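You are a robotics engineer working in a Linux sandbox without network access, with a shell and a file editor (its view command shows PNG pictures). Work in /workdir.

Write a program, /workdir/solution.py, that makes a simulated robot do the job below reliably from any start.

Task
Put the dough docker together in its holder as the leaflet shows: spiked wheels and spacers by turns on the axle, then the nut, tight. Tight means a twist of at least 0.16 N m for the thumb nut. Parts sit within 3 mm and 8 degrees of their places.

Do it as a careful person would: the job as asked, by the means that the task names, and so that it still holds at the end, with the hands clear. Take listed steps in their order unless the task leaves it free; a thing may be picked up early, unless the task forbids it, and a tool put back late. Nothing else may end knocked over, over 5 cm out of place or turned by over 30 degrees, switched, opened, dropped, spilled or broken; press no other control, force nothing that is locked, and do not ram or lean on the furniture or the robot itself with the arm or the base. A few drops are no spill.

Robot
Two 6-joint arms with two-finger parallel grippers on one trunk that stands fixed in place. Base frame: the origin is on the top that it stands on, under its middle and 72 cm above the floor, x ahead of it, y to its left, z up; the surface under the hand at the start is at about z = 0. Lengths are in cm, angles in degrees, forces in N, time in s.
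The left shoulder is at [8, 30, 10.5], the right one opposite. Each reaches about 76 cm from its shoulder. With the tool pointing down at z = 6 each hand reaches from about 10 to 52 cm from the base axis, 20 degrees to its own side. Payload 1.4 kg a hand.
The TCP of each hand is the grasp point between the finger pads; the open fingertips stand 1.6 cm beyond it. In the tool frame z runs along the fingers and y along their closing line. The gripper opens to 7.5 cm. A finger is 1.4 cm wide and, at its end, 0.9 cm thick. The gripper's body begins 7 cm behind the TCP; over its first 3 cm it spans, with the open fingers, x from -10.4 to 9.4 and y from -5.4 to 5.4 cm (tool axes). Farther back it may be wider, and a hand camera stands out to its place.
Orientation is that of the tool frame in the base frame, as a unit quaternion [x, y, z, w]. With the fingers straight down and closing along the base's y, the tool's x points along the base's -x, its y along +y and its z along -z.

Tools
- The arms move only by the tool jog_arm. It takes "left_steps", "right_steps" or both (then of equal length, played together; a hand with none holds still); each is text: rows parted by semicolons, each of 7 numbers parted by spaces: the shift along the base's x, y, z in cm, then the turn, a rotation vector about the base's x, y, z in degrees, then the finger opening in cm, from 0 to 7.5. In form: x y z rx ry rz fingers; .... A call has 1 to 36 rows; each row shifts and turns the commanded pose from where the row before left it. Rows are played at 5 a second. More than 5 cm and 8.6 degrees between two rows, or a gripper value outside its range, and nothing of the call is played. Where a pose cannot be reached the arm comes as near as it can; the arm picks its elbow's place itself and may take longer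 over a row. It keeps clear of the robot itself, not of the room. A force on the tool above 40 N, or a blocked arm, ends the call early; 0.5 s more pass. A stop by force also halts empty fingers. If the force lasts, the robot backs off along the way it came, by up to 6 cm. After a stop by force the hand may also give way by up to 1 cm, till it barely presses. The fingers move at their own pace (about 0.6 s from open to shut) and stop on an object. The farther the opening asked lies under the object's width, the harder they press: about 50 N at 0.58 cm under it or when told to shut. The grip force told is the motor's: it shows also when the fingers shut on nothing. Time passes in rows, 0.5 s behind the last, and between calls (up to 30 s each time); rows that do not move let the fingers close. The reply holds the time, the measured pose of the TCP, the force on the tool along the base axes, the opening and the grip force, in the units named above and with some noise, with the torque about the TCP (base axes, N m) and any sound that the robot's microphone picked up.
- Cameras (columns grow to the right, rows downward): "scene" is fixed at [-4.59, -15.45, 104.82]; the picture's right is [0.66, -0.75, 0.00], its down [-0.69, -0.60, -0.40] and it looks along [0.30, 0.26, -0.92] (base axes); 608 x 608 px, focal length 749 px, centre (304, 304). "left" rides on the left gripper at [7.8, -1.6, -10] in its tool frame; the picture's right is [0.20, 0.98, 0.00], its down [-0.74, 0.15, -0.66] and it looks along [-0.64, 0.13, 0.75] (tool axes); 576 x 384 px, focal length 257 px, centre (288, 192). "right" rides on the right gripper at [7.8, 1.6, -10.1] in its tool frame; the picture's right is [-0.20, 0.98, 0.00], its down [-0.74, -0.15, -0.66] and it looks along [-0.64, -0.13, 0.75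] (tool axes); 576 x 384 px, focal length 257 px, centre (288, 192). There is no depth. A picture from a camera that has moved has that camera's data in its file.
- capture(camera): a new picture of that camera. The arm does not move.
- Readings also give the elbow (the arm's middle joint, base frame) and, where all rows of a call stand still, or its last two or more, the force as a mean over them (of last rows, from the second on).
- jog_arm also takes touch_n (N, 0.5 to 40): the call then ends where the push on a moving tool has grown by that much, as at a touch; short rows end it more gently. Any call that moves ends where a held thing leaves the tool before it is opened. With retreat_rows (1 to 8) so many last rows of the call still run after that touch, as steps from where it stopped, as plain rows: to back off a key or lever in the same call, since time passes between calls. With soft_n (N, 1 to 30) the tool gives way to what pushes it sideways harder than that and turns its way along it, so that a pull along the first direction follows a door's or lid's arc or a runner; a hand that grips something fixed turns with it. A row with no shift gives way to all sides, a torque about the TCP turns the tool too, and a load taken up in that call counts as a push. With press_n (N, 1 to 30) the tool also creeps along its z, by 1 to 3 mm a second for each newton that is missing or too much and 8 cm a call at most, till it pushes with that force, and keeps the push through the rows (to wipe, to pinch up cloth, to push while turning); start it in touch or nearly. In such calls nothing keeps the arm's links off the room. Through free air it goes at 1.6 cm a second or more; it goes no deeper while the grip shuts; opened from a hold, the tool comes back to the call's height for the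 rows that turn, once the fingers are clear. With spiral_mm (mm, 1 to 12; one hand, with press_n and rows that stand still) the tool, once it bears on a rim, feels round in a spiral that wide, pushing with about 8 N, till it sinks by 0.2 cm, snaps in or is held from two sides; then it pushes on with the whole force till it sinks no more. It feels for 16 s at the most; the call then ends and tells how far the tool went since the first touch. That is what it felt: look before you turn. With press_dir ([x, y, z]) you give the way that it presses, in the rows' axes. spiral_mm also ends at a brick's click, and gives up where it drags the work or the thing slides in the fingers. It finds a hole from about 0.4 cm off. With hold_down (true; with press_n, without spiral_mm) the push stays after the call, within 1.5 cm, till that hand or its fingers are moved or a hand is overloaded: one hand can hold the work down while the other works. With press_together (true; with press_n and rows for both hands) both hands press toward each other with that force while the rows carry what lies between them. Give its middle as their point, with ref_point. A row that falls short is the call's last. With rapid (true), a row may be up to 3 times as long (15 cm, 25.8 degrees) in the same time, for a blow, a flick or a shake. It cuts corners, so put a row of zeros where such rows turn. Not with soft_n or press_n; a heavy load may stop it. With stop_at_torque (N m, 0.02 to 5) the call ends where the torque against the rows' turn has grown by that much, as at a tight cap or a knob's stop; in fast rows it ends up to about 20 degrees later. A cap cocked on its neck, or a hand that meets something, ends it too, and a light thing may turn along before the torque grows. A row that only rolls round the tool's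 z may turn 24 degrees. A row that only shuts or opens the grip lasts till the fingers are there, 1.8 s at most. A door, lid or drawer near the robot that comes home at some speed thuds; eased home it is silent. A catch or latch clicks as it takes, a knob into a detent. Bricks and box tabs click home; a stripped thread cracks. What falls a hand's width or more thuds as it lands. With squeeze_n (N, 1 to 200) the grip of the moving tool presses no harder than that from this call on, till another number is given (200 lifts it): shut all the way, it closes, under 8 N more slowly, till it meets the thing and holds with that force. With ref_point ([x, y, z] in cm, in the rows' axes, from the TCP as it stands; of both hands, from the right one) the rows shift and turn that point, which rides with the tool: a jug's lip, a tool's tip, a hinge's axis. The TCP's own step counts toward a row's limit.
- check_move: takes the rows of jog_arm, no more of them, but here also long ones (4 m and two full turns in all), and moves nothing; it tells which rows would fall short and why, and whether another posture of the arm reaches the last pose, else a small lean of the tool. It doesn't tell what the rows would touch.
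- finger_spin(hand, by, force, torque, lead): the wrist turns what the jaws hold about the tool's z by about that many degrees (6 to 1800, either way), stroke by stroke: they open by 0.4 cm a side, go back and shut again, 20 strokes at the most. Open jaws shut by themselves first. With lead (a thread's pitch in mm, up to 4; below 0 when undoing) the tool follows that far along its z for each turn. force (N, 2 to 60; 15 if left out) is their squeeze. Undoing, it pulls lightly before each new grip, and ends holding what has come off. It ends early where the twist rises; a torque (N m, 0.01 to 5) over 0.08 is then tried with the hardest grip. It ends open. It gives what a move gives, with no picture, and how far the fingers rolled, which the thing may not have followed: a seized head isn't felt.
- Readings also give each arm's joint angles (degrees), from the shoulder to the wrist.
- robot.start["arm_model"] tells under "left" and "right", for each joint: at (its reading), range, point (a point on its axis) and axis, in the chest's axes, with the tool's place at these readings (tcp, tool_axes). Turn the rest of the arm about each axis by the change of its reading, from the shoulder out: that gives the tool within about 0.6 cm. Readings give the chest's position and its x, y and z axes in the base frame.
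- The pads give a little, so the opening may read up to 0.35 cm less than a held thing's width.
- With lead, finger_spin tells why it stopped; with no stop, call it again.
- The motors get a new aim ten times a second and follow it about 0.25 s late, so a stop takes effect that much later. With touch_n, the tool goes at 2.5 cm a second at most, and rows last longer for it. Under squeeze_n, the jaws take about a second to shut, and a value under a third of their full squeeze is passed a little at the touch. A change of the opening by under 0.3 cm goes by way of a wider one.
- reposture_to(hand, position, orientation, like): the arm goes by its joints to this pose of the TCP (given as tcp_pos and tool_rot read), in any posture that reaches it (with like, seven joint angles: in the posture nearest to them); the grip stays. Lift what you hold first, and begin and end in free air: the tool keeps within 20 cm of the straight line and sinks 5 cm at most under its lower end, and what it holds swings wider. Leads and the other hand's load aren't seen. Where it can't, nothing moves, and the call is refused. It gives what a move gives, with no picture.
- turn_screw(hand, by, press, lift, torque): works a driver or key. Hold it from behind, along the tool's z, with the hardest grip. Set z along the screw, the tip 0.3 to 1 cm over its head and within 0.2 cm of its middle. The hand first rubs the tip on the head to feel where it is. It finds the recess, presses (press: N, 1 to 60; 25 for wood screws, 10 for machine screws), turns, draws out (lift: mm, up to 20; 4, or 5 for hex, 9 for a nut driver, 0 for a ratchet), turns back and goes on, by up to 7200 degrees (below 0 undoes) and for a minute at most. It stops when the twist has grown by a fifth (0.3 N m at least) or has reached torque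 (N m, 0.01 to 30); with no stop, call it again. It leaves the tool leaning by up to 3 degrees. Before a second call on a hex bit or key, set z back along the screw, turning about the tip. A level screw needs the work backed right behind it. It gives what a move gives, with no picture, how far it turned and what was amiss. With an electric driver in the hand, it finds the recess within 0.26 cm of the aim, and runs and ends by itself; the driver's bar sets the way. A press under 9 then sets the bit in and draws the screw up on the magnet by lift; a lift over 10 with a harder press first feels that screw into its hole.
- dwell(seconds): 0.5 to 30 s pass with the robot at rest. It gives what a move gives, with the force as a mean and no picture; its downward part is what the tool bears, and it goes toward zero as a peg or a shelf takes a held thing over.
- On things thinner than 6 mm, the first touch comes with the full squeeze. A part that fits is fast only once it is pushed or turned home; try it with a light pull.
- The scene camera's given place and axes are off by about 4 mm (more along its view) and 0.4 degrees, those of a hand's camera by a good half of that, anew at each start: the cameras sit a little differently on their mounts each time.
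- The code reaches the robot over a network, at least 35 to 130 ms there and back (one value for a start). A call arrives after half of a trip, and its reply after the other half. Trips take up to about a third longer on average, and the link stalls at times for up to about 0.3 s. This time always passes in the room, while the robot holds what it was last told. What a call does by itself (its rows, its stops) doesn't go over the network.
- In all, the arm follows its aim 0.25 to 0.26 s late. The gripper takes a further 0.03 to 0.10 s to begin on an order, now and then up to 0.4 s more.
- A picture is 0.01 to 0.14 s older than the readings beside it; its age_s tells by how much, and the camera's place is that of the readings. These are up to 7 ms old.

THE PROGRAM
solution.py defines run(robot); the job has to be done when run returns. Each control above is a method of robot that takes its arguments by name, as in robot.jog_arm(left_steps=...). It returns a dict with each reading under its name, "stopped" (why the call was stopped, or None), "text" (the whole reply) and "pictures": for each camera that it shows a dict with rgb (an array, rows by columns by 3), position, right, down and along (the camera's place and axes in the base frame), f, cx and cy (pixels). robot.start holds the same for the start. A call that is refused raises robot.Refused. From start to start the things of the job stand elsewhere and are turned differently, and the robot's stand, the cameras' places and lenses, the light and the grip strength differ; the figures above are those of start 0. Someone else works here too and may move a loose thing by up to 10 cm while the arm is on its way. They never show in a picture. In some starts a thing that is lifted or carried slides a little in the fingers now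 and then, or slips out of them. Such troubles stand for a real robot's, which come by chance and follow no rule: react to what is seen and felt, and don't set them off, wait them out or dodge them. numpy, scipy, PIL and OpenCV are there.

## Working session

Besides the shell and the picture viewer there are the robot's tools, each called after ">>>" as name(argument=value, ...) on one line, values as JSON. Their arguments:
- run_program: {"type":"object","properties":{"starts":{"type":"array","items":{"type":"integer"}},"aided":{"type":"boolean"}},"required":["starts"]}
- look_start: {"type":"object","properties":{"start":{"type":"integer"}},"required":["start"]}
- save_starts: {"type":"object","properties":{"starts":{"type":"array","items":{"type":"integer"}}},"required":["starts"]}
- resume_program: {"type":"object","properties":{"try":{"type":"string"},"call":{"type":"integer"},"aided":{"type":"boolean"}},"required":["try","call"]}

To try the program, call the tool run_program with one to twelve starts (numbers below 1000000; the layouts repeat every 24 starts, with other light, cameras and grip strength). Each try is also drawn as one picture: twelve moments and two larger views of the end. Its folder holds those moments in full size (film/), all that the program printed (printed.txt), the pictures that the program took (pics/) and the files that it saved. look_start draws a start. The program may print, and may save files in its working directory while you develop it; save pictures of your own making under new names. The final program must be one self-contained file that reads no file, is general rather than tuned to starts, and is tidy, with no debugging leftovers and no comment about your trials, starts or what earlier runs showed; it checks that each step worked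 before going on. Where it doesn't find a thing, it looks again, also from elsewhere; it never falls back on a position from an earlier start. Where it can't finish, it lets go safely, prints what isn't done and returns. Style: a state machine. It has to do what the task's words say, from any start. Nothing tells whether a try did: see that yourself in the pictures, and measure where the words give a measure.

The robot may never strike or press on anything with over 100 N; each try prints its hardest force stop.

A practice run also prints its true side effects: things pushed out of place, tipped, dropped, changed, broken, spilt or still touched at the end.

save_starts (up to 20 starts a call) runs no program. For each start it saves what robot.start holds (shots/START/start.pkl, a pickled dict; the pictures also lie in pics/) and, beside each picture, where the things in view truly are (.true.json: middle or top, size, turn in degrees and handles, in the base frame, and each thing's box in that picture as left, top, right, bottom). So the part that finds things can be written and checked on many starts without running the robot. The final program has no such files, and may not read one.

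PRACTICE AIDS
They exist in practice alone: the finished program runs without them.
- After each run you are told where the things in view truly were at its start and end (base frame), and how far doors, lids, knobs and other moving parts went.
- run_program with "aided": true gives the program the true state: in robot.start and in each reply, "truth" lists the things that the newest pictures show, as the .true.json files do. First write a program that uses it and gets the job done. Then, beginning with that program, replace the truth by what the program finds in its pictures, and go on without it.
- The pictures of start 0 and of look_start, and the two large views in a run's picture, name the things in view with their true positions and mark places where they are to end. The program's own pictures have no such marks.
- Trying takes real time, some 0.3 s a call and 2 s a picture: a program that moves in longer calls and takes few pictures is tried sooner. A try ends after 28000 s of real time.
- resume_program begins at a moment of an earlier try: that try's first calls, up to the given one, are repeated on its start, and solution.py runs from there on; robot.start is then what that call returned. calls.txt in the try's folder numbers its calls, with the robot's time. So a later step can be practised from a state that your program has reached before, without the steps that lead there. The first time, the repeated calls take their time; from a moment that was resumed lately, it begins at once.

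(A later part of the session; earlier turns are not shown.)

>>> run_program(starts=[20,0,14,15,6,16,1,2], aided=true)

```text
start 20: the program ran to its end; ended at 790 s after 345 calls; force stops 0; side effects: none; picture: runs/029_start20/film.png
truly, at the start (base frame, cm): spiked wheel middle [1.9, 16.1, 0.7], turned -133.0 degrees; spacer middle [19.2, -1.3, 0.6], turned -160.0 degrees; spacer middle [16.2, 2.6, 0.6], turned -2.0 degrees; spiked wheel middle [25.3, 19.2, 0.7], turned -76.0 degrees; spacer middle [31.6, -8.0, 0.6], turned -103.0 degrees; spiked wheel middle [28.5, 35.0, 0.7], turned -29.0 degrees; spacer middle [26.9, -7.8, 0.6], turned 28.0 degrees; spiked wheel middle [38.8, 25.8, 0.7], turned -35.0 degrees; thumb nut middle [35.1, -1.3, 0.9], turned -24.0 degrees; roof panel middle [38.0, -20.0, 4.9], turned -90.0 degrees; roof panel middle [42.5, -20.0, 4.9], turned -90.0 degrees; window gable middle [33.5, -20.0, 5.7], turned -90.0 degrees; door gable middle [29.0, -20.0, 5.7], turned -90.0 degrees; large panel holder middle [31.3, -20.0, 1.0], turned -90.0 degrees; gingerbread wall middle [24.5, -20.0, 3.3], turned -90.0 degrees; iced cake board middle [28.0, -45.0, 0.9], turned -90.0 degrees
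truly, at the end (base frame, cm): spiked wheel middle [23.0, 7.0, 5.3], turned -45.0 degrees; spiked wheel middle [23.0, 7.1, 13.0], turned -5.0 degrees; spiked wheel middle [23.0, 7.0, 2.7], turned -120.0 degrees; spacer middle [23.0, 7.0, 11.7], turned -170.0 degrees; spiked wheel middle [23.0, 7.0, 10.4], turned -105.0 degrees; spacer middle [23.0, 7.0, 9.1], turned 102.0 degrees; spiked wheel middle [23.0, 7.0, 7.9], turned -86.0 degrees; thumb nut middle [23.0, 7.0, 14.8], turned -73.0 degrees; gingerbread man middle [36.7, -66.0, 3.7], turned -90.0 degrees; forked tree half middle [41.9, -66.0, 4.3], turned -90.0 degrees; gingerbread fence middle [31.5, -66.0, 2.5], turned -90.0 degrees; small figure holder middle [36.7, -69.9, 1.0], turned -90.0 degrees; iced cake board middle [28.0, -45.0, 0.9], turned -90.0 degrees; leaflet middle [57.9, -45.0, 13.3], turned -90.0 degrees; roof panel middle [38.0, -20.0, 4.9], turned -90.0 degrees; window gable middle [33.5, -20.0, 5.7], turned -90.0 degrees
seated 9 tight True setbacks 0 real 1642 cpu 138 sim 789.7 {'jog_arm': (211, 1244), 'capture': (94, 143), 'check_move': (40, 69)}

start 0: the program ran to its end; ended at 876 s after 370 calls; force stops 0; side effects: none; picture: runs/029_start0/film.png
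truly, at the start (base frame, cm): spiked wheel middle [6.8, 14.6, 0.7], turned 77.0 degrees; spacer middle [18.0, -6.4, 0.6], turned 61.0 degrees; spiked wheel middle [18.6, 17.7, 0.7], turned 120.0 degrees; spacer middle [11.9, -4.0, 0.6], turned -147.0 degrees; spiked wheel middle [21.3, 8.5, 0.7], turned -12.0 degrees; spacer middle [23.5, -8.1, 0.6], turned 54.0 degrees; spiked wheel middle [33.3, 24.3, 0.7], turned -145.0 degrees; spacer middle [24.3, -13.3, 0.6], turned -151.0 degrees; spiked wheel middle [39.6, 14.8, 0.7], turned 154.0 degrees; thumb nut middle [31.0, -7.7, 0.9], turned -56.0 degrees; roof panel middle [38.0, -25.0, 4.9], turned -90.0 degrees; roof panel middle [42.5, -25.0, 4.9], turned -90.0 degrees; window gable middle [33.5, -25.0, 5.7], turned -90.0 degrees; door gable middle [29.0, -25.0, 5.7], turned -90.0 degrees; large panel holder middle [31.3, -25.0, 1.0], turned -90.0 degrees; gingerbread wall middle [24.5, -25.0, 3.3], turned -90.0 degrees
truly, at the end (base frame, cm): spiked wheel middle [23.0, 2.1, 5.3], turned 30.0 degrees; spiked wheel middle [23.0, 2.0, 10.4], turned 99.0 degrees; spiked wheel middle [22.9, 2.0, 2.7], turned 11.0 degrees; spiked wheel middle [23.0, 2.0, 13.0], turned 144.0 degrees; spacer middle [23.0, 2.1, 11.7], turned -146.0 degrees; spiked wheel middle [23.0, 2.0, 7.9], turned 115.0 degrees; thumb nut middle [23.0, 2.0, 14.8], turned 12.0 degrees; gingerbread man middle [36.7, -71.0, 3.7], turned -90.0 degrees; forked tree half middle [41.9, -71.0, 4.3], turned -90.0 degrees; gingerbread fence middle [31.5, -71.0, 2.5], turned -90.0 degrees; iced cake board middle [28.0, -50.0, 0.9], turned -90.0 degrees; gingerbread chimney middle [24.0, -70.5, 2.0], turned -90.0 degrees; small figure holder middle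 [36.7, -74.9, 1.0], turned -90.0 degrees; leaflet middle [57.9, -50.0, 13.3], turned -90.0 degrees; roof panel middle [38.0, -25.0, 4.9], turned -90.0 degrees; window gable middle [33.5, -25.0, 5.7], turned -90.0 degrees
seated 9 tight True setbacks 1 real 1801 cpu 154 sim 875.8 {'jog_arm': (227, 1371), 'capture': (98, 153), 'check_move': (45, 72)}

start 14: the program ran to its end; ended at 1640 s after 736 calls; force stops 0; side effects: none; picture: runs/029_start14/film.png
truly, at the start (base frame, cm): spiked wheel middle [22.9, 11.7, 0.7], turned 149.0 degrees; spacer middle [35.0, -13.5, 0.6], turned -121.0 degrees; spiked wheel middle [7.4, 14.4, 0.7], turned -118.0 degrees; spacer middle [16.7, -17.2, 0.6], turned 70.0 degrees; spiked wheel middle [32.4, 15.7, 0.7], turned -73.0 degrees; spacer middle [34.3, -7.6, 0.6], turned -160.0 degrees; spiked wheel middle [36.5, 31.8, 0.7], turned -97.0 degrees; spacer middle [41.2, -4.9, 0.6], turned -68.0 degrees; spiked wheel middle [43.1, 13.8, 0.7], turned -128.0 degrees; thumb nut middle [42.1, -11.6, 0.9], turned 3.0 degrees; window gable middle [38.5, -25.0, 5.7], turned -90.0 degrees; roof panel middle [43.0, -25.0, 4.9], turned -90.0 degrees; door gable middle [34.0, -25.0, 5.7], turned -90.0 degrees; roof panel middle [47.5, -25.0, 4.9], turned -90.0 degrees; large panel holder middle [36.3, -25.0, 1.0], turned -90.0 degrees; gingerbread wall middle [29.5, -25.0, 3.3], turned -90.0 degrees
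truly, at the end (base frame, cm): spiked wheel middle [27.9, 1.9, 2.7], turned 107.0 degrees; spiked wheel middle [28.0, 1.9, 7.9], turned -142.0 degrees; spiked wheel middle [28.0, 1.9, 5.3], turned -104.0 degrees; spiked wheel middle [28.0, 1.9, 13.0], turned -169.0 degrees; spiked wheel middle [28.0, 2.0, 10.4], turned -19.0 degrees; thumb nut middle [28.0, 2.0, 14.8], turned 72.0 degrees; gingerbread man middle [41.7, -71.0, 3.7], turned -90.0 degrees; gingerbread fence middle [36.5, -71.0, 2.5], turned -90.0 degrees; gingerbread chimney middle [29.0, -70.5, 2.0], turned -90.0 degrees; iced cake board middle [33.0, -50.0, 0.9], turned -90.0 degrees; forked tree half middle [46.9, -71.0, 4.3], turned -90.0 degrees; small figure holder middle [41.7, -74.9, 1.0], turned -90.0 degrees; leaflet middle [62.9, -50.0, 13.3], turned -90.0 degrees; door gable middle [34.0, -25.0, 5.7], turned -90.0 degrees; window gable middle [38.5, -25.0, 5.7], turned -90.0 degrees; roof panel middle [43.0, -25.0, 4.9], turned -90.0 degrees
seated 9 tight True setbacks 4 real 2807 cpu 341 sim 1640.2 {'jog_arm': (490, 2088), 'capture': (164, 226), 'check_move': (81, 108), 'reposture_to': (1, 1)}

start 15: the program ran to its end; ended at 807 s after 349 calls; force stops 0; side effects: none; picture: runs/029_start15/film.png
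truly, at the start (base frame, cm): spiked wheel middle [15.1, 14.4, 0.7], turned 109.0 degrees; spacer middle [23.5, 1.2, 0.6], turned 15.0 degrees; spiked wheel middle [29.7, 38.1, 0.7], turned 85.0 degrees; spacer middle [7.6, -4.4, 0.6], turned 32.0 degrees; spiked wheel middle [29.1, 16.1, 0.7], turned -77.0 degrees; spacer middle [24.1, -3.0, 0.6], turned -174.0 degrees; spiked wheel middle [45.5, 32.0, 0.7], turned -55.0 degrees; spacer middle [27.0, -7.2, 0.6], turned -94.0 degrees; spiked wheel middle [41.9, 14.6, 0.7], turned 94.0 degrees; thumb nut middle [36.5, -4.9, 0.9], turned -79.0 degrees; window gable middle [38.5, -20.0, 5.7], turned -90.0 degrees; roof panel middle [43.0, -20.0, 4.9], turned -90.0 degrees; door gable middle [34.0, -20.0, 5.7], turned -90.0 degrees; roof panel middle [47.5, -20.0, 4.9], turned -90.0 degrees; large panel holder middle [36.3, -20.0, 1.0], turned -90.0 degrees; gingerbread wall middle [29.5, -20.0, 3.3], turned -90.0 degrees
truly, at the end (base frame, cm): spiked wheel middle [28.0, 7.0, 5.3], turned 55.0 degrees; spiked wheel middle [28.0, 7.0, 13.0], turned -20.0 degrees; spiked wheel middle [27.9, 7.0, 2.7], turned -45.0 degrees; spiked wheel middle [28.0, 7.0, 10.4], turned -140.0 degrees; spiked wheel middle [28.0, 7.0, 7.9], turned 135.0 degrees; thumb nut middle [28.0, 7.0, 14.8], turned -17.0 degrees; gingerbread man middle [41.7, -66.0, 3.7], turned -90.0 degrees; gingerbread fence middle [36.5, -66.0, 2.5], turned -90.0 degrees; gingerbread chimney middle [29.0, -65.5, 2.0], turned -90.0 degrees; forked tree half middle [46.9, -66.0, 4.3], turned -90.0 degrees; small figure holder middle [41.7, -69.9, 1.0], turned -90.0 degrees; iced cake board middle [33.0, -45.0, 0.9], turned -90.0 degrees; leaflet middle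 [62.9, -45.0, 13.3], turned -90.0 degrees; door gable middle [34.0, -20.0, 5.7], turned -90.0 degrees; window gable middle [38.5, -20.0, 5.7], turned -90.0 degrees; roof panel middle [43.0, -20.0, 4.9], turned -90.0 degrees
seated 9 tight True setbacks 0 real 1805 cpu 142 sim 806.9 {'jog_arm': (214, 1401), 'capture': (95, 142), 'check_move': (40, 75)}

start 6: the program ran to its end; ended at 859 s after 364 calls; force stops 0; side effects: none; picture: runs/029_start6/film.png
truly, at the start (base frame, cm): spiked wheel middle [13.3, 12.1, 0.7], turned 9.0 degrees; spacer middle [31.3, -13.3, 0.6], turned 136.0 degrees; spiked wheel middle [17.4, 21.0, 0.7], turned 168.0 degrees; spacer middle [7.8, -7.2, 0.6], turned 162.0 degrees; spiked wheel middle [23.2, 11.1, 0.7], turned -98.0 degrees; spacer middle [38.2, -7.7, 0.6], turned 156.0 degrees; spiked wheel middle [28.9, 22.9, 0.7], turned -70.0 degrees; spacer middle [21.8, -12.5, 0.6], turned 78.0 degrees; spiked wheel middle [38.8, 17.6, 0.7], turned 17.0 degrees; thumb nut middle [32.0, -5.8, 0.9], turned -110.0 degrees; roof panel middle [38.0, -25.0, 4.9], turned -90.0 degrees; roof panel middle [42.5, -25.0, 4.9], turned -90.0 degrees; window gable middle [33.5, -25.0, 5.7], turned -90.0 degrees; door gable middle [29.0, -25.0, 5.7], turned -90.0 degrees; large panel holder middle [31.3, -25.0, 1.0], turned -90.0 degrees; gingerbread wall middle [24.5, -25.0, 3.3], turned -90.0 degrees
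truly, at the end (base frame, cm): spiked wheel middle [22.9, 2.1, 5.3], turned -11.0 degrees; spiked wheel middle [22.9, 2.0, 13.0], turned -175.0 degrees; spiked wheel middle [23.0, 2.0, 2.7], turned -71.0 degrees; spiked wheel middle [22.9, 2.0, 7.9], turned -130.0 degrees; spiked wheel middle [23.0, 2.0, 10.4], turned -33.0 degrees; thumb nut middle [23.0, 2.0, 14.8], turned -70.0 degrees; gingerbread man middle [36.7, -71.0, 3.7], turned -90.0 degrees; forked tree half middle [41.9, -71.0, 4.3], turned -90.0 degrees; gingerbread fence middle [31.5, -71.0, 2.5], turned -90.0 degrees; iced cake board middle [28.0, -50.0, 0.9], turned -90.0 degrees; gingerbread chimney middle [24.0, -70.5, 2.0], turned -90.0 degrees; small figure holder middle [36.7, -74.9, 1.0], turned -90.0 degrees; leaflet middle [57.9, -50.0, 13.3], turned -90.0 degrees; roof panel middle [38.0, -25.0, 4.9], turned -90.0 degrees; window gable middle [33.5, -25.0, 5.7], turned -90.0 degrees; roof panel middle [42.5, -25.0, 4.9], turned -90.0 degrees
seated 9 tight True setbacks 2 real 1815 cpu 155 sim 858.7 {'jog_arm': (222, 1387), 'capture': (98, 151), 'check_move': (41, 76), 'reposture_to': (1, 2)}

start 16: the program ran to its end; ended at 946 s after 483 calls; force stops 0; side effects: none; picture: runs/029_start16/film.png
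truly, at the start (base frame, cm): spiked wheel middle [15.0, 8.5, 0.7], turned -147.0 degrees; spacer middle [12.5, -6.0, 0.6], turned 151.0 degrees; spiked wheel middle [3.0, 15.0, 0.7], turned -135.0 degrees; spacer middle [14.9, -20.5, 0.6], turned -54.0 degrees; spiked wheel middle [27.0, 9.6, 0.7], turned -170.0 degrees; spacer middle [34.2, -12.7, 0.6], turned -99.0 degrees; spiked wheel middle [22.8, 18.1, 0.7], turned -100.0 degrees; spacer middle [26.3, -13.3, 0.6], turned 48.0 degrees; spiked wheel middle [38.2, 14.6, 0.7], turned 30.0 degrees; thumb nut middle [29.1, -6.2, 0.9], turned -158.0 degrees; roof panel middle [38.0, -25.0, 4.9], turned -90.0 degrees; roof panel middle [42.5, -25.0, 4.9], turned -90.0 degrees; window gable middle [33.5, -25.0, 5.7], turned -90.0 degrees; door gable middle [29.0, -25.0, 5.7], turned -90.0 degrees; large panel holder middle [31.3, -25.0, 1.0], turned -90.0 degrees; gingerbread wall middle [24.5, -25.0, 3.3], turned -90.0 degrees
truly, at the end (base frame, cm): spiked wheel middle [23.0, 2.1, 5.3], turned -166.0 degrees; spiked wheel middle [23.0, 2.0, 10.4], turned -66.0 degrees; spacer middle [23.0, 2.0, 11.7], turned 3.0 degrees; spiked wheel middle [23.0, 2.0, 2.7], turned -124.0 degrees; spiked wheel middle [23.0, 2.0, 7.9], turned -169.0 degrees; spiked wheel middle [23.0, 2.0, 13.0], turned -141.0 degrees; thumb nut middle [23.0, 2.0, 14.8], turned -94.0 degrees; gingerbread man middle [36.7, -71.0, 3.7], turned -90.0 degrees; forked tree half middle [41.9, -71.0, 4.3], turned -90.0 degrees; gingerbread fence middle [31.5, -71.0, 2.5], turned -90.0 degrees; iced cake board middle [28.0, -50.0, 0.9], turned -90.0 degrees; gingerbread chimney middle [24.0, -70.5, 2.0], turned -90.0 degrees; small figure holder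 middle [36.7, -74.9, 1.0], turned -90.0 degrees; leaflet middle [57.9, -50.0, 13.3], turned -90.0 degrees; roof panel middle [38.0, -25.0, 4.9], turned -90.0 degrees; window gable middle [33.5, -25.0, 5.7], turned -90.0 degrees
seated 9 tight True setbacks 1 real 2046 cpu 172 sim 945.6 {'jog_arm': (248, 1521), 'capture': (107, 154), 'check_move': (128, 139)}

start 1: the program ran to its end; ended at 860 s after 366 calls; force stops 0; side effects: none; picture: runs/029_start1/film.png
truly, at the start (base frame, cm): spiked wheel middle [8.6, 8.4, 0.7], turned 52.0 degrees; spacer middle [17.4, 6.1, 0.6], turned 22.0 degrees; spiked wheel middle [28.8, 38.7, 0.7], turned -46.0 degrees; spacer middle [12.6, -8.9, 0.6], turned -123.0 degrees; spiked wheel middle [32.5, 17.5, 0.7], turned -76.0 degrees; spacer middle [35.3, -3.6, 0.6], turned 121.0 degrees; spiked wheel middle [21.8, 17.1, 0.7], turned 110.0 degrees; spacer middle [41.6, -9.0, 0.6], turned -88.0 degrees; spiked wheel middle [42.1, 18.2, 0.7], turned 170.0 degrees; thumb nut middle [41.0, -3.5, 0.9], turned -79.0 degrees; window gable middle [38.5, -20.0, 5.7], turned -90.0 degrees; roof panel middle [43.0, -20.0, 4.9], turned -90.0 degrees; door gable middle [34.0, -20.0, 5.7], turned -90.0 degrees; roof panel middle [47.5, -20.0, 4.9], turned -90.0 degrees; large panel holder middle [36.3, -20.0, 1.0], turned -90.0 degrees; gingerbread wall middle [29.5, -20.0, 3.3], turned -90.0 degrees
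truly, at the end (base frame, cm): spiked wheel middle [27.9, 7.1, 10.4], turned 119.0 degrees; spiked wheel middle [27.9, 7.1, 13.0], turned -126.0 degrees; spiked wheel middle [28.0, 7.0, 2.7], turned -151.0 degrees; spiked wheel middle [27.9, 7.1, 5.3], turned 40.0 degrees; spiked wheel middle [28.0, 7.0, 7.9], turned 115.0 degrees; thumb nut middle [28.0, 7.0, 14.8], turned -23.0 degrees; gingerbread man middle [41.7, -66.0, 3.7], turned -90.0 degrees; gingerbread fence middle [36.5, -66.0, 2.5], turned -90.0 degrees; gingerbread chimney middle [29.0, -65.5, 2.0], turned -90.0 degrees; forked tree half middle [46.9, -66.0, 4.3], turned -90.0 degrees; small figure holder middle [41.7, -69.9, 1.0], turned -90.0 degrees; iced cake board middle [33.0, -45.0, 0.9], turned -90.0 degrees; leaflet middle [62.9, -45.0, 13.3], turned -90.0 degrees; door gable middle [34.0, -20.0, 5.7], turned -90.0 degrees; window gable middle [38.5, -20.0, 5.7], turned -90.0 degrees; roof panel middle [43.0, -20.0, 4.9], turned -90.0 degrees
seated 9 tight True setbacks 1 real 1831 cpu 158 sim 859.7 {'jog_arm': (223, 1359), 'capture': (102, 166), 'check_move': (41, 94)}

start 2: the program ran to its end; ended at 875 s after 370 calls; force stops 0; side effects: none; picture: runs/029_start2/film.png
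truly, at the start (base frame, cm): spiked wheel middle [12.2, 4.5, 0.7], turned -86.0 degrees; spacer middle [13.6, -7.2, 0.6], turned -29.0 degrees; spiked wheel middle [13.0, 17.5, 0.7], turned -39.0 degrees; spacer middle [20.3, -13.7, 0.6], turned 71.0 degrees; spiked wheel middle [28.4, 20.0, 0.7], turned -85.0 degrees; spacer middle [20.2, -3.0, 0.6], turned 66.0 degrees; spiked wheel middle [37.6, 36.4, 0.7], turned -41.0 degrees; spacer middle [24.7, -4.2, 0.6], turned 66.0 degrees; spiked wheel middle [37.9, 18.6, 0.7], turned 148.0 degrees; thumb nut middle [42.5, -2.2, 0.9], turned 31.0 degrees; window gable middle [38.5, -20.0, 5.7], turned -90.0 degrees; roof panel middle [43.0, -20.0, 4.9], turned -90.0 degrees; door gable middle [34.0, -20.0, 5.7], turned -90.0 degrees; roof panel middle [47.5, -20.0, 4.9], turned -90.0 degrees; large panel holder middle [36.3, -20.0, 1.0], turned -90.0 degrees; gingerbread wall middle [29.5, -20.0, 3.3], turned -90.0 degrees
truly, at the end (base frame, cm): spiked wheel middle [28.0, 6.9, 7.9], turned -82.0 degrees; spiked wheel middle [27.9, 6.9, 10.4], turned -95.0 degrees; spacer middle [27.9, 6.9, 11.7], turned 127.0 degrees; spiked wheel middle [28.0, 7.0, 2.7], turned -125.0 degrees; spiked wheel middle [27.9, 6.9, 13.0], turned -110.0 degrees; spiked wheel middle [28.0, 7.0, 5.3], turned 100.0 degrees; thumb nut middle [28.0, 7.0, 14.8], turned 91.0 degrees; gingerbread man middle [41.7, -66.0, 3.7], turned -90.0 degrees; gingerbread fence middle [36.5, -66.0, 2.5], turned -90.0 degrees; gingerbread chimney middle [29.0, -65.5, 2.0], turned -90.0 degrees; forked tree half middle [46.9, -66.0, 4.3], turned -90.0 degrees; small figure holder middle [41.7, -69.9, 1.0], turned -90.0 degrees; iced cake board middle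 [33.0, -45.0, 0.9], turned -90.0 degrees; leaflet middle [62.9, -45.0, 13.3], turned -90.0 degrees; door gable middle [34.0, -20.0, 5.7], turned -90.0 degrees; window gable middle [38.5, -20.0, 5.7], turned -90.0 degrees
seated 9 tight True setbacks 0 real 1811 cpu 150 sim 875.2 {'jog_arm': (232, 1391), 'capture': (98, 155), 'check_move': (40, 63)}
```

```bash
cd /workdir; sed -n 20,27p /tmp/mon.txt; cat > ev.sh <<'EOF'
for d in runs/$1_start*; do echo "--- $d"; grep -E "^(grasp|thread|lower|verify|set_down|screw|tighten|recover|choose|search|level|look_round|survey|finish):|STOP|ODD|Trace|== (SEARCH|LEVEL|SET_DOWN)" $d/out.txt | grep -v "torque grew" | sed 's/  */ /g' | cut -c1-${2:-200} | uniq | head -${3:-30}; done
EOF
sh ev.sh 029; grep -n "== " runs/029_start14/out.txt | tr '\n' ' '
```

```text
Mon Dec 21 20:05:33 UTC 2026
               total        used        free      shared  buff/cache   available
Mem:            3987        1568        2255          13         389        2418
USER       PID %CPU %MEM    VSZ   RSS TTY      STAT START   TIME COMMAND
--- runs/029_start0
grasp: the wheel is not where it was
== SET_DOWN 7
--- runs/029_start1
grasp: the spacer is not where it was
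== SET_DOWN 3
--- runs/029_start14
== SET_DOWN 3
STOP left ['stopped in row 17 (left hand): the held thing left the tool; the commanded pose is now the measured one']
thread: the left arm was stopped: stopped in row 17 (left hand): the held thing left the tool; the commanded pose is now the measured one
 [187 left [] ['ODD', [('spiked wheel', [34.8, 17.5, 0.7], 180)]] ]
 [189 scene [] ['ODD', [('spiked wheel', [34.8, 17.5, 0.7], 180)]] ]
 [217 left [] ['ODD', [('spiked wheel', [34.8, 17.5, 0.7], 180)]] ]
 [219 left [] ['ODD', [('spiked wheel', [34.8, 17.5, 0.7], 180)]] ]
 [224 left [] ['ODD', [('spiked wheel', [34.8, 17.5, 0.7], 180)]] ]
 [227 left [([27.8, 1.7, 18.7], 1)] [-0.21 -0.24 4.02] ['ODD', [('spiked wheel', [34.8, 17.5, 0.7], 180)]] ]
 [232 left [([28.0, 1.9, 18.5], 1)] [ 0.03 -0.09 3.88] ['ODD', [('spiked wheel', [34.8, 17.5, 0.7], 180)]] ]
 [238 left [([27.9, 1.9, 7.9], 0)] ['ODD', [('spiked wheel', [34.8, 17.5, 0.7], 180)]] ]
 [242 right [] ['ODD', [('spiked wheel', [34.8, 17.5, 0.7], 180)]] ]
 [244 right [] ['ODD', [('spiked wheel', [34.8, 17.5, 0.7], 180)]] ]
 [250 right [] ['ODD', [('spiked wheel', [34.8, 17.5, 0.7], 180)]] ]
 [253 right [([28.3, 2.2, 17.9], 1)] [0.4 0.23 3.17] ['ODD', [('spiked wheel', [34.8, 17.5, 0.7], 180)]] ]
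 [258 right [([28.0, 2.2, 18.7], 1)] [0.16 0.27 3.89] ['ODD', [('spiked wheel', [34.8, 17.5, 0.7], 180)]] ]
 [263 right [([28.0, 2.1, 18.8], 1)] [0.03 0.22 3.97] ['ODD', [('spiked wheel', [34.8, 17.5, 0.7], 180)]] ]
 [270 right [([28.2, 2.2, 18.7], 0)] [0.29 0.28 3.96] ['ODD', [('spiked wheel', [34.8, 17.5, 0.7], 180)]] ]
 [275 right [([28.1, 2.3, 18.6], 1)] [0.18 0.42 3.89] ['ODD', [('spiked wheel', [34.8, 17.5, 0.7], 180)]] ]
 [280 right [([28.2, 2.3, 18.8], 0)] [0.3 0.41 4.07] ['ODD', [('spiked wheel', [34.8, 17.5, 0.7], 180)]] ]
 [287 right [([28.1, 2.5, 18.7], 1)] [0.27 0.49 3.99] ['ODD', [('spiked wheel', [34.8, 17.5, 0.7], 180)]] ]
 [292 right [([28.3, 2.6, 18.9], 1)] [0.39 0.67 4.17] ['ODD', [('spiked wheel', [34.8, 17.5, 0.7], 180)]] ]
 [297 right [([28.3, 2.4, 19.0], 1)] [0.35 0.46 4.23] ['ODD', [('spiked wheel', [34.8, 17.5, 0.7], 180)]] ]
 [304 right [([28.2, 2.3, 19.0], 1)] [0.33 0.43 4.24] ['ODD', [('spiked wheel', [34.8, 17.5, 0.7], 180)]] ]
 [309 right [([28.2, 2.2, 19.0], 1)] [0.28 0.32 4.26] ['ODD', [('spiked wheel', [34.8, 17.5, 0.7], 180)]] ]
 [314 right [([28.0, 2.2, 19.0], 1)] [0.11 0.32 4.25] ['ODD', [('spiked wheel', [34.8, 17.5, 0.7], 180)]] ]
 [321 right [([28.3, 2.4, 19.0], 1)] [0.44 0.46 4.31] ['ODD', [('spiked wheel', [34.8, 17.5, 0.7], 180)]] ]
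 [326 right [([28.0, 2.5, 19.1], 1)] [0.06 0.61 4.34] ['ODD', [('spiked wheel', [34.8, 17.5, 0.7], 180)]] ]
 [331 right [([28.1, 2.5, 19.0], 1)] [0.19 0.62 4.39] ['ODD', [('spiked wheel', [34.8, 17.5, 0.7], 180)]] ]
 [338 right [([28.2, 2.3, 19.1], 1)] [0.3 0.37 4.28] ['ODD', [('spiked wheel', [34.8, 17.5, 0.7], 180)]] ]
--- runs/029_start15
== SET_DOWN 7
--- runs/029_start16
== SET_DOWN 3
STOP left ['heard: thud', 'stopped in row 16 (left hand): the held thing left the tool; the commanded pose is now the measured one']
thread: the left arm was stopped: stopped in row 16 (left hand): the held thing left the tool; the commanded pose is now the measured one
 [213 left [] ['ODD', [('spiked wheel', [20.5, 30.0, 0.7], 180)]] ]
 [215 scene [] ['ODD', [('spiked wheel', [20.5, 30.0, 0.7], 180)]] ]
 [300 left [] ['ODD', [('spiked wheel', [20.5, 30.0, 0.7], 180)]] ]
 [302 left [] ['ODD', [('spiked wheel', [20.5, 30.0, 0.7], 180)]] ]
== SET_DOWN 6
 [312 left [] ['ODD', [('spiked wheel', [20.5, 30.0, 0.7], 180)]] ]
 [315 left [] ['ODD', [('spiked wheel', [20.5, 30.0, 0.7], 180)]] ]
 [317 left [] ['ODD', [('spiked wheel', [20.5, 30.0, 0.7], 180)]] ]
 [320 left [] ['ODD', [('spiked wheel', [20.5, 30.0, 0.7], 180)]] ]
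 [323 left [([23.2, 2.0, 18.1], 3)] [ 0.19 -0. 3.37] ['ODD', [('spiked wheel', [20.5, 30.0, 0.7], 180)]] ]
 [327 left [([22.9, 2.0, 18.3], 3)] [-0.05 0.06 3.66] ['ODD', [('spiked wheel', [20.5, 30.0, 0.7], 180)]] ]
 [332 left [([22.9, 1.9, 10.5], 0)] ['ODD', [('spiked wheel', [20.5, 30.0, 0.7], 180)]] ]
 [339 right [] ['ODD', [('spiked wheel', [20.5, 30.0, 0.7], 180)]] ]
 [341 right [] ['ODD', [('spiked wheel', [20.5, 30.0, 0.7], 180)]] ]
 [348 right [] ['ODD', [('spiked wheel', [20.5, 30.0, 0.7], 180)]] ]
 [351 right [([23.1, 1.8, 18.2], 1)] [ 0.17 -0.08 3.35] ['ODD', [('spiked wheel', [20.5, 30.0, 0.7], 180)]] ]
 [354 right [([22.9, 1.9, 18.4], 1)] [ 0.04 -0.02 3.56] ['ODD', [('spiked wheel', [20.5, 30.0, 0.7], 180)]] ]
 [357 right [([22.9, 2.0, 18.4], 1)] [-0.04 0.04 3.65] ['ODD', [('spiked wheel', [20.5, 30.0, 0.7], 180)]] ]
 [362 right [([23.0, 2.0, 11.7], 0)] ['ODD', [('spiked wheel', [20.5, 30.0, 0.7], 180)]] ]
 [366 left [] ['ODD', [('spiked wheel', [20.5, 30.0, 0.7], 180)]] ]
 [368 left [] ['ODD', [('spiked wheel', [20.5, 30.0, 0.7], 180)]] ]
 [371 left [] ['ODD', [('spiked wheel', [20.6, 30.1, 0.7], 180)]] ]
 [385 right [] ['ODD', [('spiked wheel', [23.0, 2.0, 13.0], 180)]] ]
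 [387 right [] ['ODD', [('spiked wheel', [23.0, 2.0, 13.0], 180)]] ]
 [390 right [] ['ODD', [('spiked wheel', [23.0, 2.0, 13.0], 180)]] ]
 [393 right [([23.2, 2.1, 18.2], 1)] [0.24 0.22 3.65] ['ODD', [('spiked wheel', [23.0, 2.0, 13.0], 180)]] ]
 [396 right [([23.0, 1.8, 18.5], 0)] [-0.03 -0.06 3.96] ['ODD', [('spiked wheel', [23.0, 2.0, 13.0], 180)]] ]
--- runs/029_start2
== SET_DOWN 7
--- runs/029_start20
== SET_DOWN 7
--- runs/029_start6
== SET_DOWN 3
STOP right ['right hand out of reach, approached as far as the arm can: row 1 (row 1: the arm would meet the other arm; short by 0.9 cm and 0.0 degrees)']
grasp: the right arm was stopped: a pose was out of reach
STOP left ['stopped in row 5 (left hand): the held thing left the tool; the commanded pose is now the measured one']
lower: the left arm was stopped: stopped in row 5 (left hand): the held thing left the tool; the commanded pose is now the measured one
1:== SURVEY 0 30:== CHOOSE 0 32:== GRASP 0 43:== THREAD 0 54:== LOWER 0 56:== VERIFY 0 59:== CHOOSE 1 61:== GRASP 1 71:== THREAD 1 87:== LOWER 1 89:== VERIFY 1 92:== CHOOSE 2 94:== GRASP 2 105:== THREAD 2 121:== LOWER 2 123:== VERIFY 2 126:== CHOOSE 3 128:== GRASP 3 137:== SET_DOWN 3 139:== CHOOSE 3 141:== GRASP 3 150:== SET_DOWN 3 152:== CHOOSE 3 154:== GRASP 3 164:== THREAD 3 180:== LOWER 3 182:== VERIFY 3 185:== CHOOSE 4 187:== GRASP 4 200:== THREAD 4 204:== RECOVER 4 205:== VERIFY 4 209:== LOOK_ROUND 4 212:== CHOOSE 4 264:== GRASP 4 276:== THREAD 4 293:== LOWER 4 295:== VERIFY 4 298:== CHOOSE 5 300:== GRASP 5 313:== THREAD 5 515:== SET_DOWN 5 517:== CHOOSE 5 519:== GRASP 5 533:== THREAD 5 701:== RECOVER 5 702:== VERIFY 5 706:== LOOK_ROUND 5 709:== CHOOSE 5 719:== GRASP 5 723:== RECOVER 5 726:== RECOVER 5 729:== LOOK_ROUND 5 732:== CHOOSE 5 734:== GRASP 5 745:==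 THREAD 5 756:== LOWER 5 758:== VERIFY 5 761:== CHOOSE 6 763:== GRASP 6 776:== THREAD 6 784:== LOWER 6 786:== VERIFY 6 789:== CHOOSE 7 791:== GRASP 7 799:== SET_DOWN 7 801:== CHOOSE 7 803:== GRASP 7 814:== THREAD 7 831:== LOWER 7 833:== VERIFY 7 836:== CHOOSE 8 838:== GRASP 8 849:== THREAD 8 865:== LOWER 8 867:== VERIFY 8 870:== CHOOSE 9 872:== GRASP 9 883:== THREAD 9 896:== LOWER 9 898:== VERIFY 9 901:== SCREW 9 955:== TIGHTEN 9 960:== FINISH 9 
```

```bash
cd /workdir && sed -i 's/(t\[.tilt.\] > 3 or/(3 < t["tilt"] < 177 or/' devtail.py; sed -i 's/STOP|ODD|Trace/STOP|Trace/' ev.sh; sed -n '298,372p;517,560p;690,730p' runs/029_start14/out.txt | sed "s/  */ /g; s/\[ /[/g; s/\['ODD.*//" | cut -c1-170
```

```text
== CHOOSE 5
plan [26.1 -10.29 0.6 ] right 0.0 20 True merit 2.60 spare 1.50 seen 1
== GRASP 5
 [242 right [] 
 located 0.93 True [0.02 -0.08]
 [244 right [] 
 located 0.92 True [0.19 -0.04]
 settle [0.19 0.08 0.32] [0.33 -0.7 -0.08] [-0.11 0.15 1.45 -1.09 0.63 -0.08]
 settle [0.17 0.03 0.2 ] [0.29 -0.71 -0.01] [-0.12 -0.14 1.61 -1.39 0.83 -0.16]
 settle [0.12 -0.04 0.23] [0.13 -0.25 -0.22] [-0.29 0.05 1.34 -0.98 0.81 -0.11]
 settle [-0. 0.08 0.1 ] [0.51 -0.12 -0.01] [-0.27 -0.02 1.58 -1.34 0.51 -0.1 ]
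 down [0.01 0.04 0.04] [0.29 -0.04 0.31] [0.1, 0.4, 3.2]
 [250 right [] 
 bore fit 0.85 [1.54 1.94] 1.76
 held [-0.31 0.05 0.75] yaw 0.0 [0.03 0.01 0.08]
== THREAD 5
 entry 55.0
 [253 right [([28.3, 2.2, 17.9], 1)] [0.4 0.23 3.17] 
 tip fit 0.92 [-0.3 -0.06]
 bore fit 0.91 [0.64 0.36] 1.76
 miss [-0.37 -0.27 -2.07]
 settle [-0.37 -0.27 0.43] [0.52 -0.14 0.17] [-0.04 -1.93 2.24 -1.21 0.46 -0. ]
 settle [-0.16 -0.12 -0.04] [0.11 0.18 0.03] [-0.12 -1.86 2.47 -1.47 0.31 0. ]
 settle [-0.19 -0.18 -0.01] [-0.17 -0.14 0.16] [0.06 -2.21 2.55 -1.51 0.6 -0.07]
 settle [-0.22 -0.23 -0.27] [-0.06 0.27 -0.18] [-0. -2.52 3.45 -2.13 0.41 0.2 ]
 [258 right [([28.0, 2.2, 18.7], 1)] [0.16 0.27 3.89] 
 tip fit 0.92 [-0.3 -0.64]
 bore fit 0.92 [0.12 -0.7 ] 1.76
 miss [-0.15 -0.29 -2.77]
 settle [-0.15 -0.29 -0.27] [-0.67 0.52 0.09] [-0.09 -1.84 2.38 -1.34 0.34 -0.05]
 settle [-0.16 -0.3 -0.21] [-0.15 0.11 -0.08] [-0.1 -2.62 3.37 -2.03 0.39 0.04]
 settle [-0.26 -0.22 -0.4 ] [-0.7 0.61 0.08] [0. -1.9 2.71 -1.55 0.28 0.06]
 settle [-0.22 -0.22 -0.23] [-0.7 0.24 -0.13] [0.16 -1.95 2.4 -1.32 0.61 0.28]
 [263 right [([28.0, 2.1, 18.8], 1)] [0.03 0.22 3.97] 
 tip fit 0.92 [0.94 -0.3 ]
 bore fit 0.91 [-0.06 0.7 ] 1.72
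 miss [-0.1 -0.19 -2.89]
 settle [-0.1 -0.19 -0.39] [-0.53 0.15 -0.07] [0.02 -2.1 3.01 -1.82 0.66 0.13]
 settle [-0.16 -0.26 -0.4 ] [-0.47 0.58 0.01] [-0.08 -2.09 3. -1.85 0.34 0.1 ]
 settle [-0.15 -0.28 -0.3 ] [-0.67 0.42 -0.01] [-0.07 -1.93 2.53 -1.54 0.45 0.08]
 settle [-0.18 -0.32 -0.3 ] [-0.5 0.37 0.1 ] [-0.11 -2.26 3. -1.74 0.36 -0.05]
 sunk -0.04 [-0.2 -0.4 -0.04] [-0.7, -2.1, -0.9] [-0.29 -1.37 2.84 -1.45 0.04 -0.08]
 [270 right [([28.2, 2.2, 18.7], 0)] [0.29 0.28 3.96] 
 tip fit 0.92 [-0.06 0.3 ]
 bore fit 0.93 [-0.52 0.82] 1.72
 miss [-0.32 -0.27 -2.85]
 settle [-0.32 -0.27 -0.35] [-0.58 0.61 0.13] [-0.01 -2.15 2.92 -1.7 0.25 0.01]
 settle [-0.25 -0.29 -0.29] [-0.67 0.26 -0.02] [0.14 -2.2 2.89 -1.71 0.55 0.13]
 settle [-0.25 -0.31 -0.37] [-0.57 0.32 -0.06] [0.16 -2.36 3.31 -2.01 0.56 0.2 ]
 settle [-0.2 -0.36 -0.38] [-0.6 0.66 -0.18] [-0.01 -2.15 3.01 -1.75 0.34 0.26]
 [275 right [([28.1, 2.3, 18.6], 1)] [0.18 0.42 3.89] 
 tip fit 0.93 [0.06 0.52]
 bore fit 0.93 [-0.3 0.18] 1.72
 miss [-0.19 -0.39 -2.75]
 settle [-0.19 -0.39 -0.25] [-0.39 -0. -0.01] [0.02 -2.76 3.65 -2.31 0.62 0.13]
 settle [-0.25 -0.37 -0.4 ] [-0.78 0.56 -0.14] [0.03 -2.17 3.07 -1.72 0.55 0.3 ]
 settle [-0.26 -0.43 -0.34] [-0.48 0.37 0.12] [-0.03 -2.69 3.7 -2.15 0.45 0.09]
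 settle [-0.33 -0.38 -0.34] [-0.6 0.68 0.14] [-0.01 -2.34 3.18 -1.73 0.21 0.09]
 [280 right [([28.2, 2.3, 18.8], 0)] [0.3 0.41 4.07] 
 tip fit 0.92 [-1.24 0.54]
 bore fit 0.93 [-2.24 -0.24] 1.72
 miss [-0.3 -0.36 -2.92]
 settle [-0.3 -0.36 -0.42] [-0.56 0.62 -0.05] [-0.08 -2.49 3.6 -2.05 0.13 0.16]
 settle [-0.34 -0.41 -0.36] [-0.57 0.01 -0.18] [0.21 -2.91 4.05 -2.44 0.64 0.44]
 settle [-0.26 -0.47 -0.41] [-0.62 0.33 0.04] [0.07 -2.72 3.87 -2.24 0.5 0.22]
 settle [-0.27 -0.42 -0.33] [-0.57 0.61 0.16] [-0.03 -2.4 3.22 -1.8 0.21 0.06]
 sunk -0.07 [-0.34 -0.58 -0.07] [4.7, 5.6, 5.1] [0.08 -1.81 3.41 -1.52 0.17 -0.02]
 [287 right [([28.1, 2.5, 18.7], 1)] [0.27 0.49 3.99] 
 tip fit 0.92 [0.42 0.76]
 bore fit 0.94 [2.18 -0.64] 1.75
 miss [-0.08 -0.4 -2.82]
 settle [-0.08 -0.4 -0.32] [-0.64 0.29 -0.17] [0.19 -2.72 3.78 -2.16 0.56 0.37]
 settle [-0.27 -0.46 -0.55] [-0.82 0.22 0.13] [0.26 -2.72 4.2 -2.47 0.73 0.17]
 settle [-0.29 -0.45 -0.51] [-0.71 0.63 0.12] [0.16 -2.53 3.82 -2.15 0.45 0.09]
 settle [-0.24 -0.41 -0.55] [-0.69 0.34 -0.28] [0.22 -2.63 4.09 -2.48 0.73 0.4 ]
== CHOOSE 5
plan [16.76 -17.37 0.61] right 90.0 20 True merit 2.60 spare 1.50 seen 1
== GRASP 5
 [396 right [] 
 located 0.92 True [0.09 0.15]
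 [398 right [] 
 located 0.92 True [0.23 -0.21]
 settle [-0.13 -0.24 -0.36] [0.2 -0.12 -0.05] [0.08 -0.47 3.01 -2.29 0.59 0.06]
 settle [-0.26 -0.37 -0.54] [-0.29 0.09 -0.14] [0.13 -0.88 3.33 -2.3 0.78 0.18]
 settle [-0.26 -0.36 -0.46] [0. 0.2 0.03] [-0.22 -1. 3.21 -2.12 0.48 -0.2 ]
 settle [-0.25 -0.45 -0.48] [-0.22 0.43 -0.11] [-0.69 -0.78 3.13 -1.92 0.28 -0.52]
 down [-0.22 -0.27 -0.46] [0.07 0.08 0.21] [0.7, -2.2, 1.1]
 down [-0.46 -0.45 -0.26] [0.14 0.24 0.35] [-0.3, -0.8, 1.3]
 [406 right [] 
 bore fit 0.88 [0.3 -5.3] 1.71
 held [0.39 0.11 0.77] yaw 0.0 [-0.51 -0.47 -0.17]
== THREAD 5
 entry 60.0
 [409 right [([28.6, 2.3, 19.1], 1)] [0.6 0.41 4.24] 
 tip fit 0.93 [0.3 0.36]
 bore fit 0.94 [-1.12 0.58] 1.71
 miss [-0.66 -0.36 -3.12]
 settle [-0.66 -0.36 -0.62] [-0.29 0.06 0.17] [0.29 -3.62 6.2 -3.81 0.8 0.23]
 settle [-0.51 -0.35 -0.8 ] [-0.34 0.25 -0.03] [0.45 -3.55 6.26 -3.98 0.83 0.49]
 settle [-0.44 -0.41 -0.94] [-0.56 0.55 -0.05] [0.47 -3.36 6.2 -3.82 0.73 0.6 ]
 settle [-0.42 -0.44 -0.93] [-0.48 0.24 0.01] [0.61 -3.7 6.63 -4.18 0.88 0.65]
 [414 right [([28.2, 2.5, 19.4], 1)] [0.33 0.54 4.57] 
 tip fit 0.92 [0.18 -0.06]
 bore fit 0.93 [0.12 -1.42] 1.71
 miss [-0.31 -0.51 -3.39]
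 settle [-0.31 -0.51 -0.89] [-0.35 0.37 -0.08] [0.47 -3.82 6.82 -4.29 0.74 0.64]
 settle [-0.28 -0.44 -0.89] [-0.57 0.44 0.06] [0.46 -3.23 5.84 -3.68 0.7 0.54]
 settle [-0.37 -0.59 -0.97] [-0.51 0.2 -0.03] [0.51 -4.07 7.25 -4.44 0.86 0.59]
 settle [-0.41 -0.54 -0.91] [-0.52 0.57 0.02] [0.47 -3.65 6.46 -3.85 0.62 0.6 ]
 [419 right [([28.3, 2.5, 19.4], 1)] [0.31 0.49 4.55] 
 tip fit 0.92 [0.3 0. ]
 bore fit 0.93 [-0.12 0.64] 1.71
 miss [-0.34 -0.49 -3.46]
 settle [-0.34 -0.49 -0.96] [-0.4 0.04 -0.01] [0.57 -3.94 7.01 -4.51 0.91 0.62]
 settle [-0.21 -0.59 -0.9 ] [-0.32 0.53 -0.29] [0.2 -3.68 6.5 -4.05 0.56 0.65]
 settle [-0.38 -0.46 -0.9 ] [-0.55 0.13 0.07] [0.53 -3.7 6.53 -4.1 0.9 0.68]
 settle [-0.37 -0.38 -0.94] [-0.56 0.26 0.11] [0.65 -3.45 6.26 -4. 0.93 0.71]
 sunk -0.08 [-0.34 -0.5 -0.08] [0.7, -0.7, -4.1] [0.21 -3. 5.32 -3.44 0.25 0.35]
 [426 right [([28.3, 2.5, 19.4], 1)] [0.33 0.56 4.57] 
 settle [-0.29 -0.5 -1.22] [0.06 0.06 -0.13] [1.01 -5.11 9.62 -6.33 1.35 1.86]
 settle [-0.27 -0.47 -1.18] [-0.01 0.07 -0.03] [0.98 -4.85 9.11 -6.02 1.31 1.77]
 settle [-0.31 -0.51 -1.2 ] [-0.21 -0.15 0.12] [1.09 -5.02 9.42 -6.12 1.56 1.67]
 [516 right [([28.4, 2.7, 19.8], 2)] [0.48 0.81 4.96] 
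 tip fit 0.92 [0.36 0.24]
 bore fit 0.94 [0.82 -0.3 ] 1.7
 miss [-0.31 -0.57 -3.83]
 settle [-0.31 -0.57 -1.33] [0.02 0.3 -0.18] [0.87 -5.29 10.15 -6.51 1.22 1.8 ]
 settle [-0.29 -0.52 -1.31] [-0.19 0.28 -0.04] [0.83 -4.85 9.42 -6.05 1.17 1.73]
STOP right ['heard: thud', 'stopped in row 5 (right hand): the held thing left the tool; the commanded pose is now the measured one']
thread: the right arm was stopped: stopped in row 5 (right hand): the held thing left the tool; the commanded pose is now the measured one
== RECOVER 5
== VERIFY 5
 [521 right [] 
 share 0.00
 tip fit 0.92 [0.06 -0.3 ]
== LOOK_ROUND 5
 [523 scene [] 
 marks [('wheel', 68, array([36.61, 31.71])), ('nut', 59, array([42.2 , -11.72])), ('wheel', 47, array([34.9 , 17.39])), ('spacer', 3, array([16.14, -3.49])), ('spacer', 
== CHOOSE 5
plan [31.26 8.03 0.6 ] left -90.0 40 False merit 1.68 spare 0.58 seen 1
 left hand would fall short: row 11, 12 (row 11: joint 4 at its end (1 is at the shoulder); short by 3.0 cm and 9.0 degrees; another posture of the arm
plan [31.26 8.03 0.6 ] left -100.0 40 False merit 1.37 spare 0.29 seen 1
 left hand would fall short: row 6, 7, 8, 9, 10, 11, 12, 13, 14 (row 6: joint 4 at its end (1 is at the shoulder); short by 2.1 cm and 6.0 degrees; ano
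plan [31.26 8.03 0.6 ] left -110.0 40 False merit 1.39 spare 0.30 seen 1
 left hand would fall short: row 5, 6, 7, 8, 9, 10, 11, 12, 13, 14, 15, 16 (row 5: joint 4 at its end (1 is at the shoulder); short by 1.0 cm and 3.0 d
plan [31.26 8.03 0.6 ] left -100.0 35 False merit 1.06 spare 0.19 seen 1
 left hand would fall short: row 6, 7, 8, 9, 10, 11, 12, 13, 14, 15 (row 6: joint 4 at its end (1 is at the shoulder); short by 4.3 cm and 12.0 degrees
plan [31.26 8.03 0.6 ] left -80.0 40 False merit 1.07 spare 0.19 seen 1
== GRASP 5
 [530 left [] 
 located 0.00 False [0. 0.]
grasp: the spacer is not where it was
== RECOVER 5
STOP left ['left hand out of reach, approached as far as the arm can: row 5 (row 5: joint 4 at its end (1 is at the shoulder); short by 1.3 cm and 1.0 degrees)']
recover: the left arm was stopped: a pose was out of reach
== RECOVER 5
 anchor True
 [536 left [] 
== LOOK_ROUND 5
 [538 scene [] 
```

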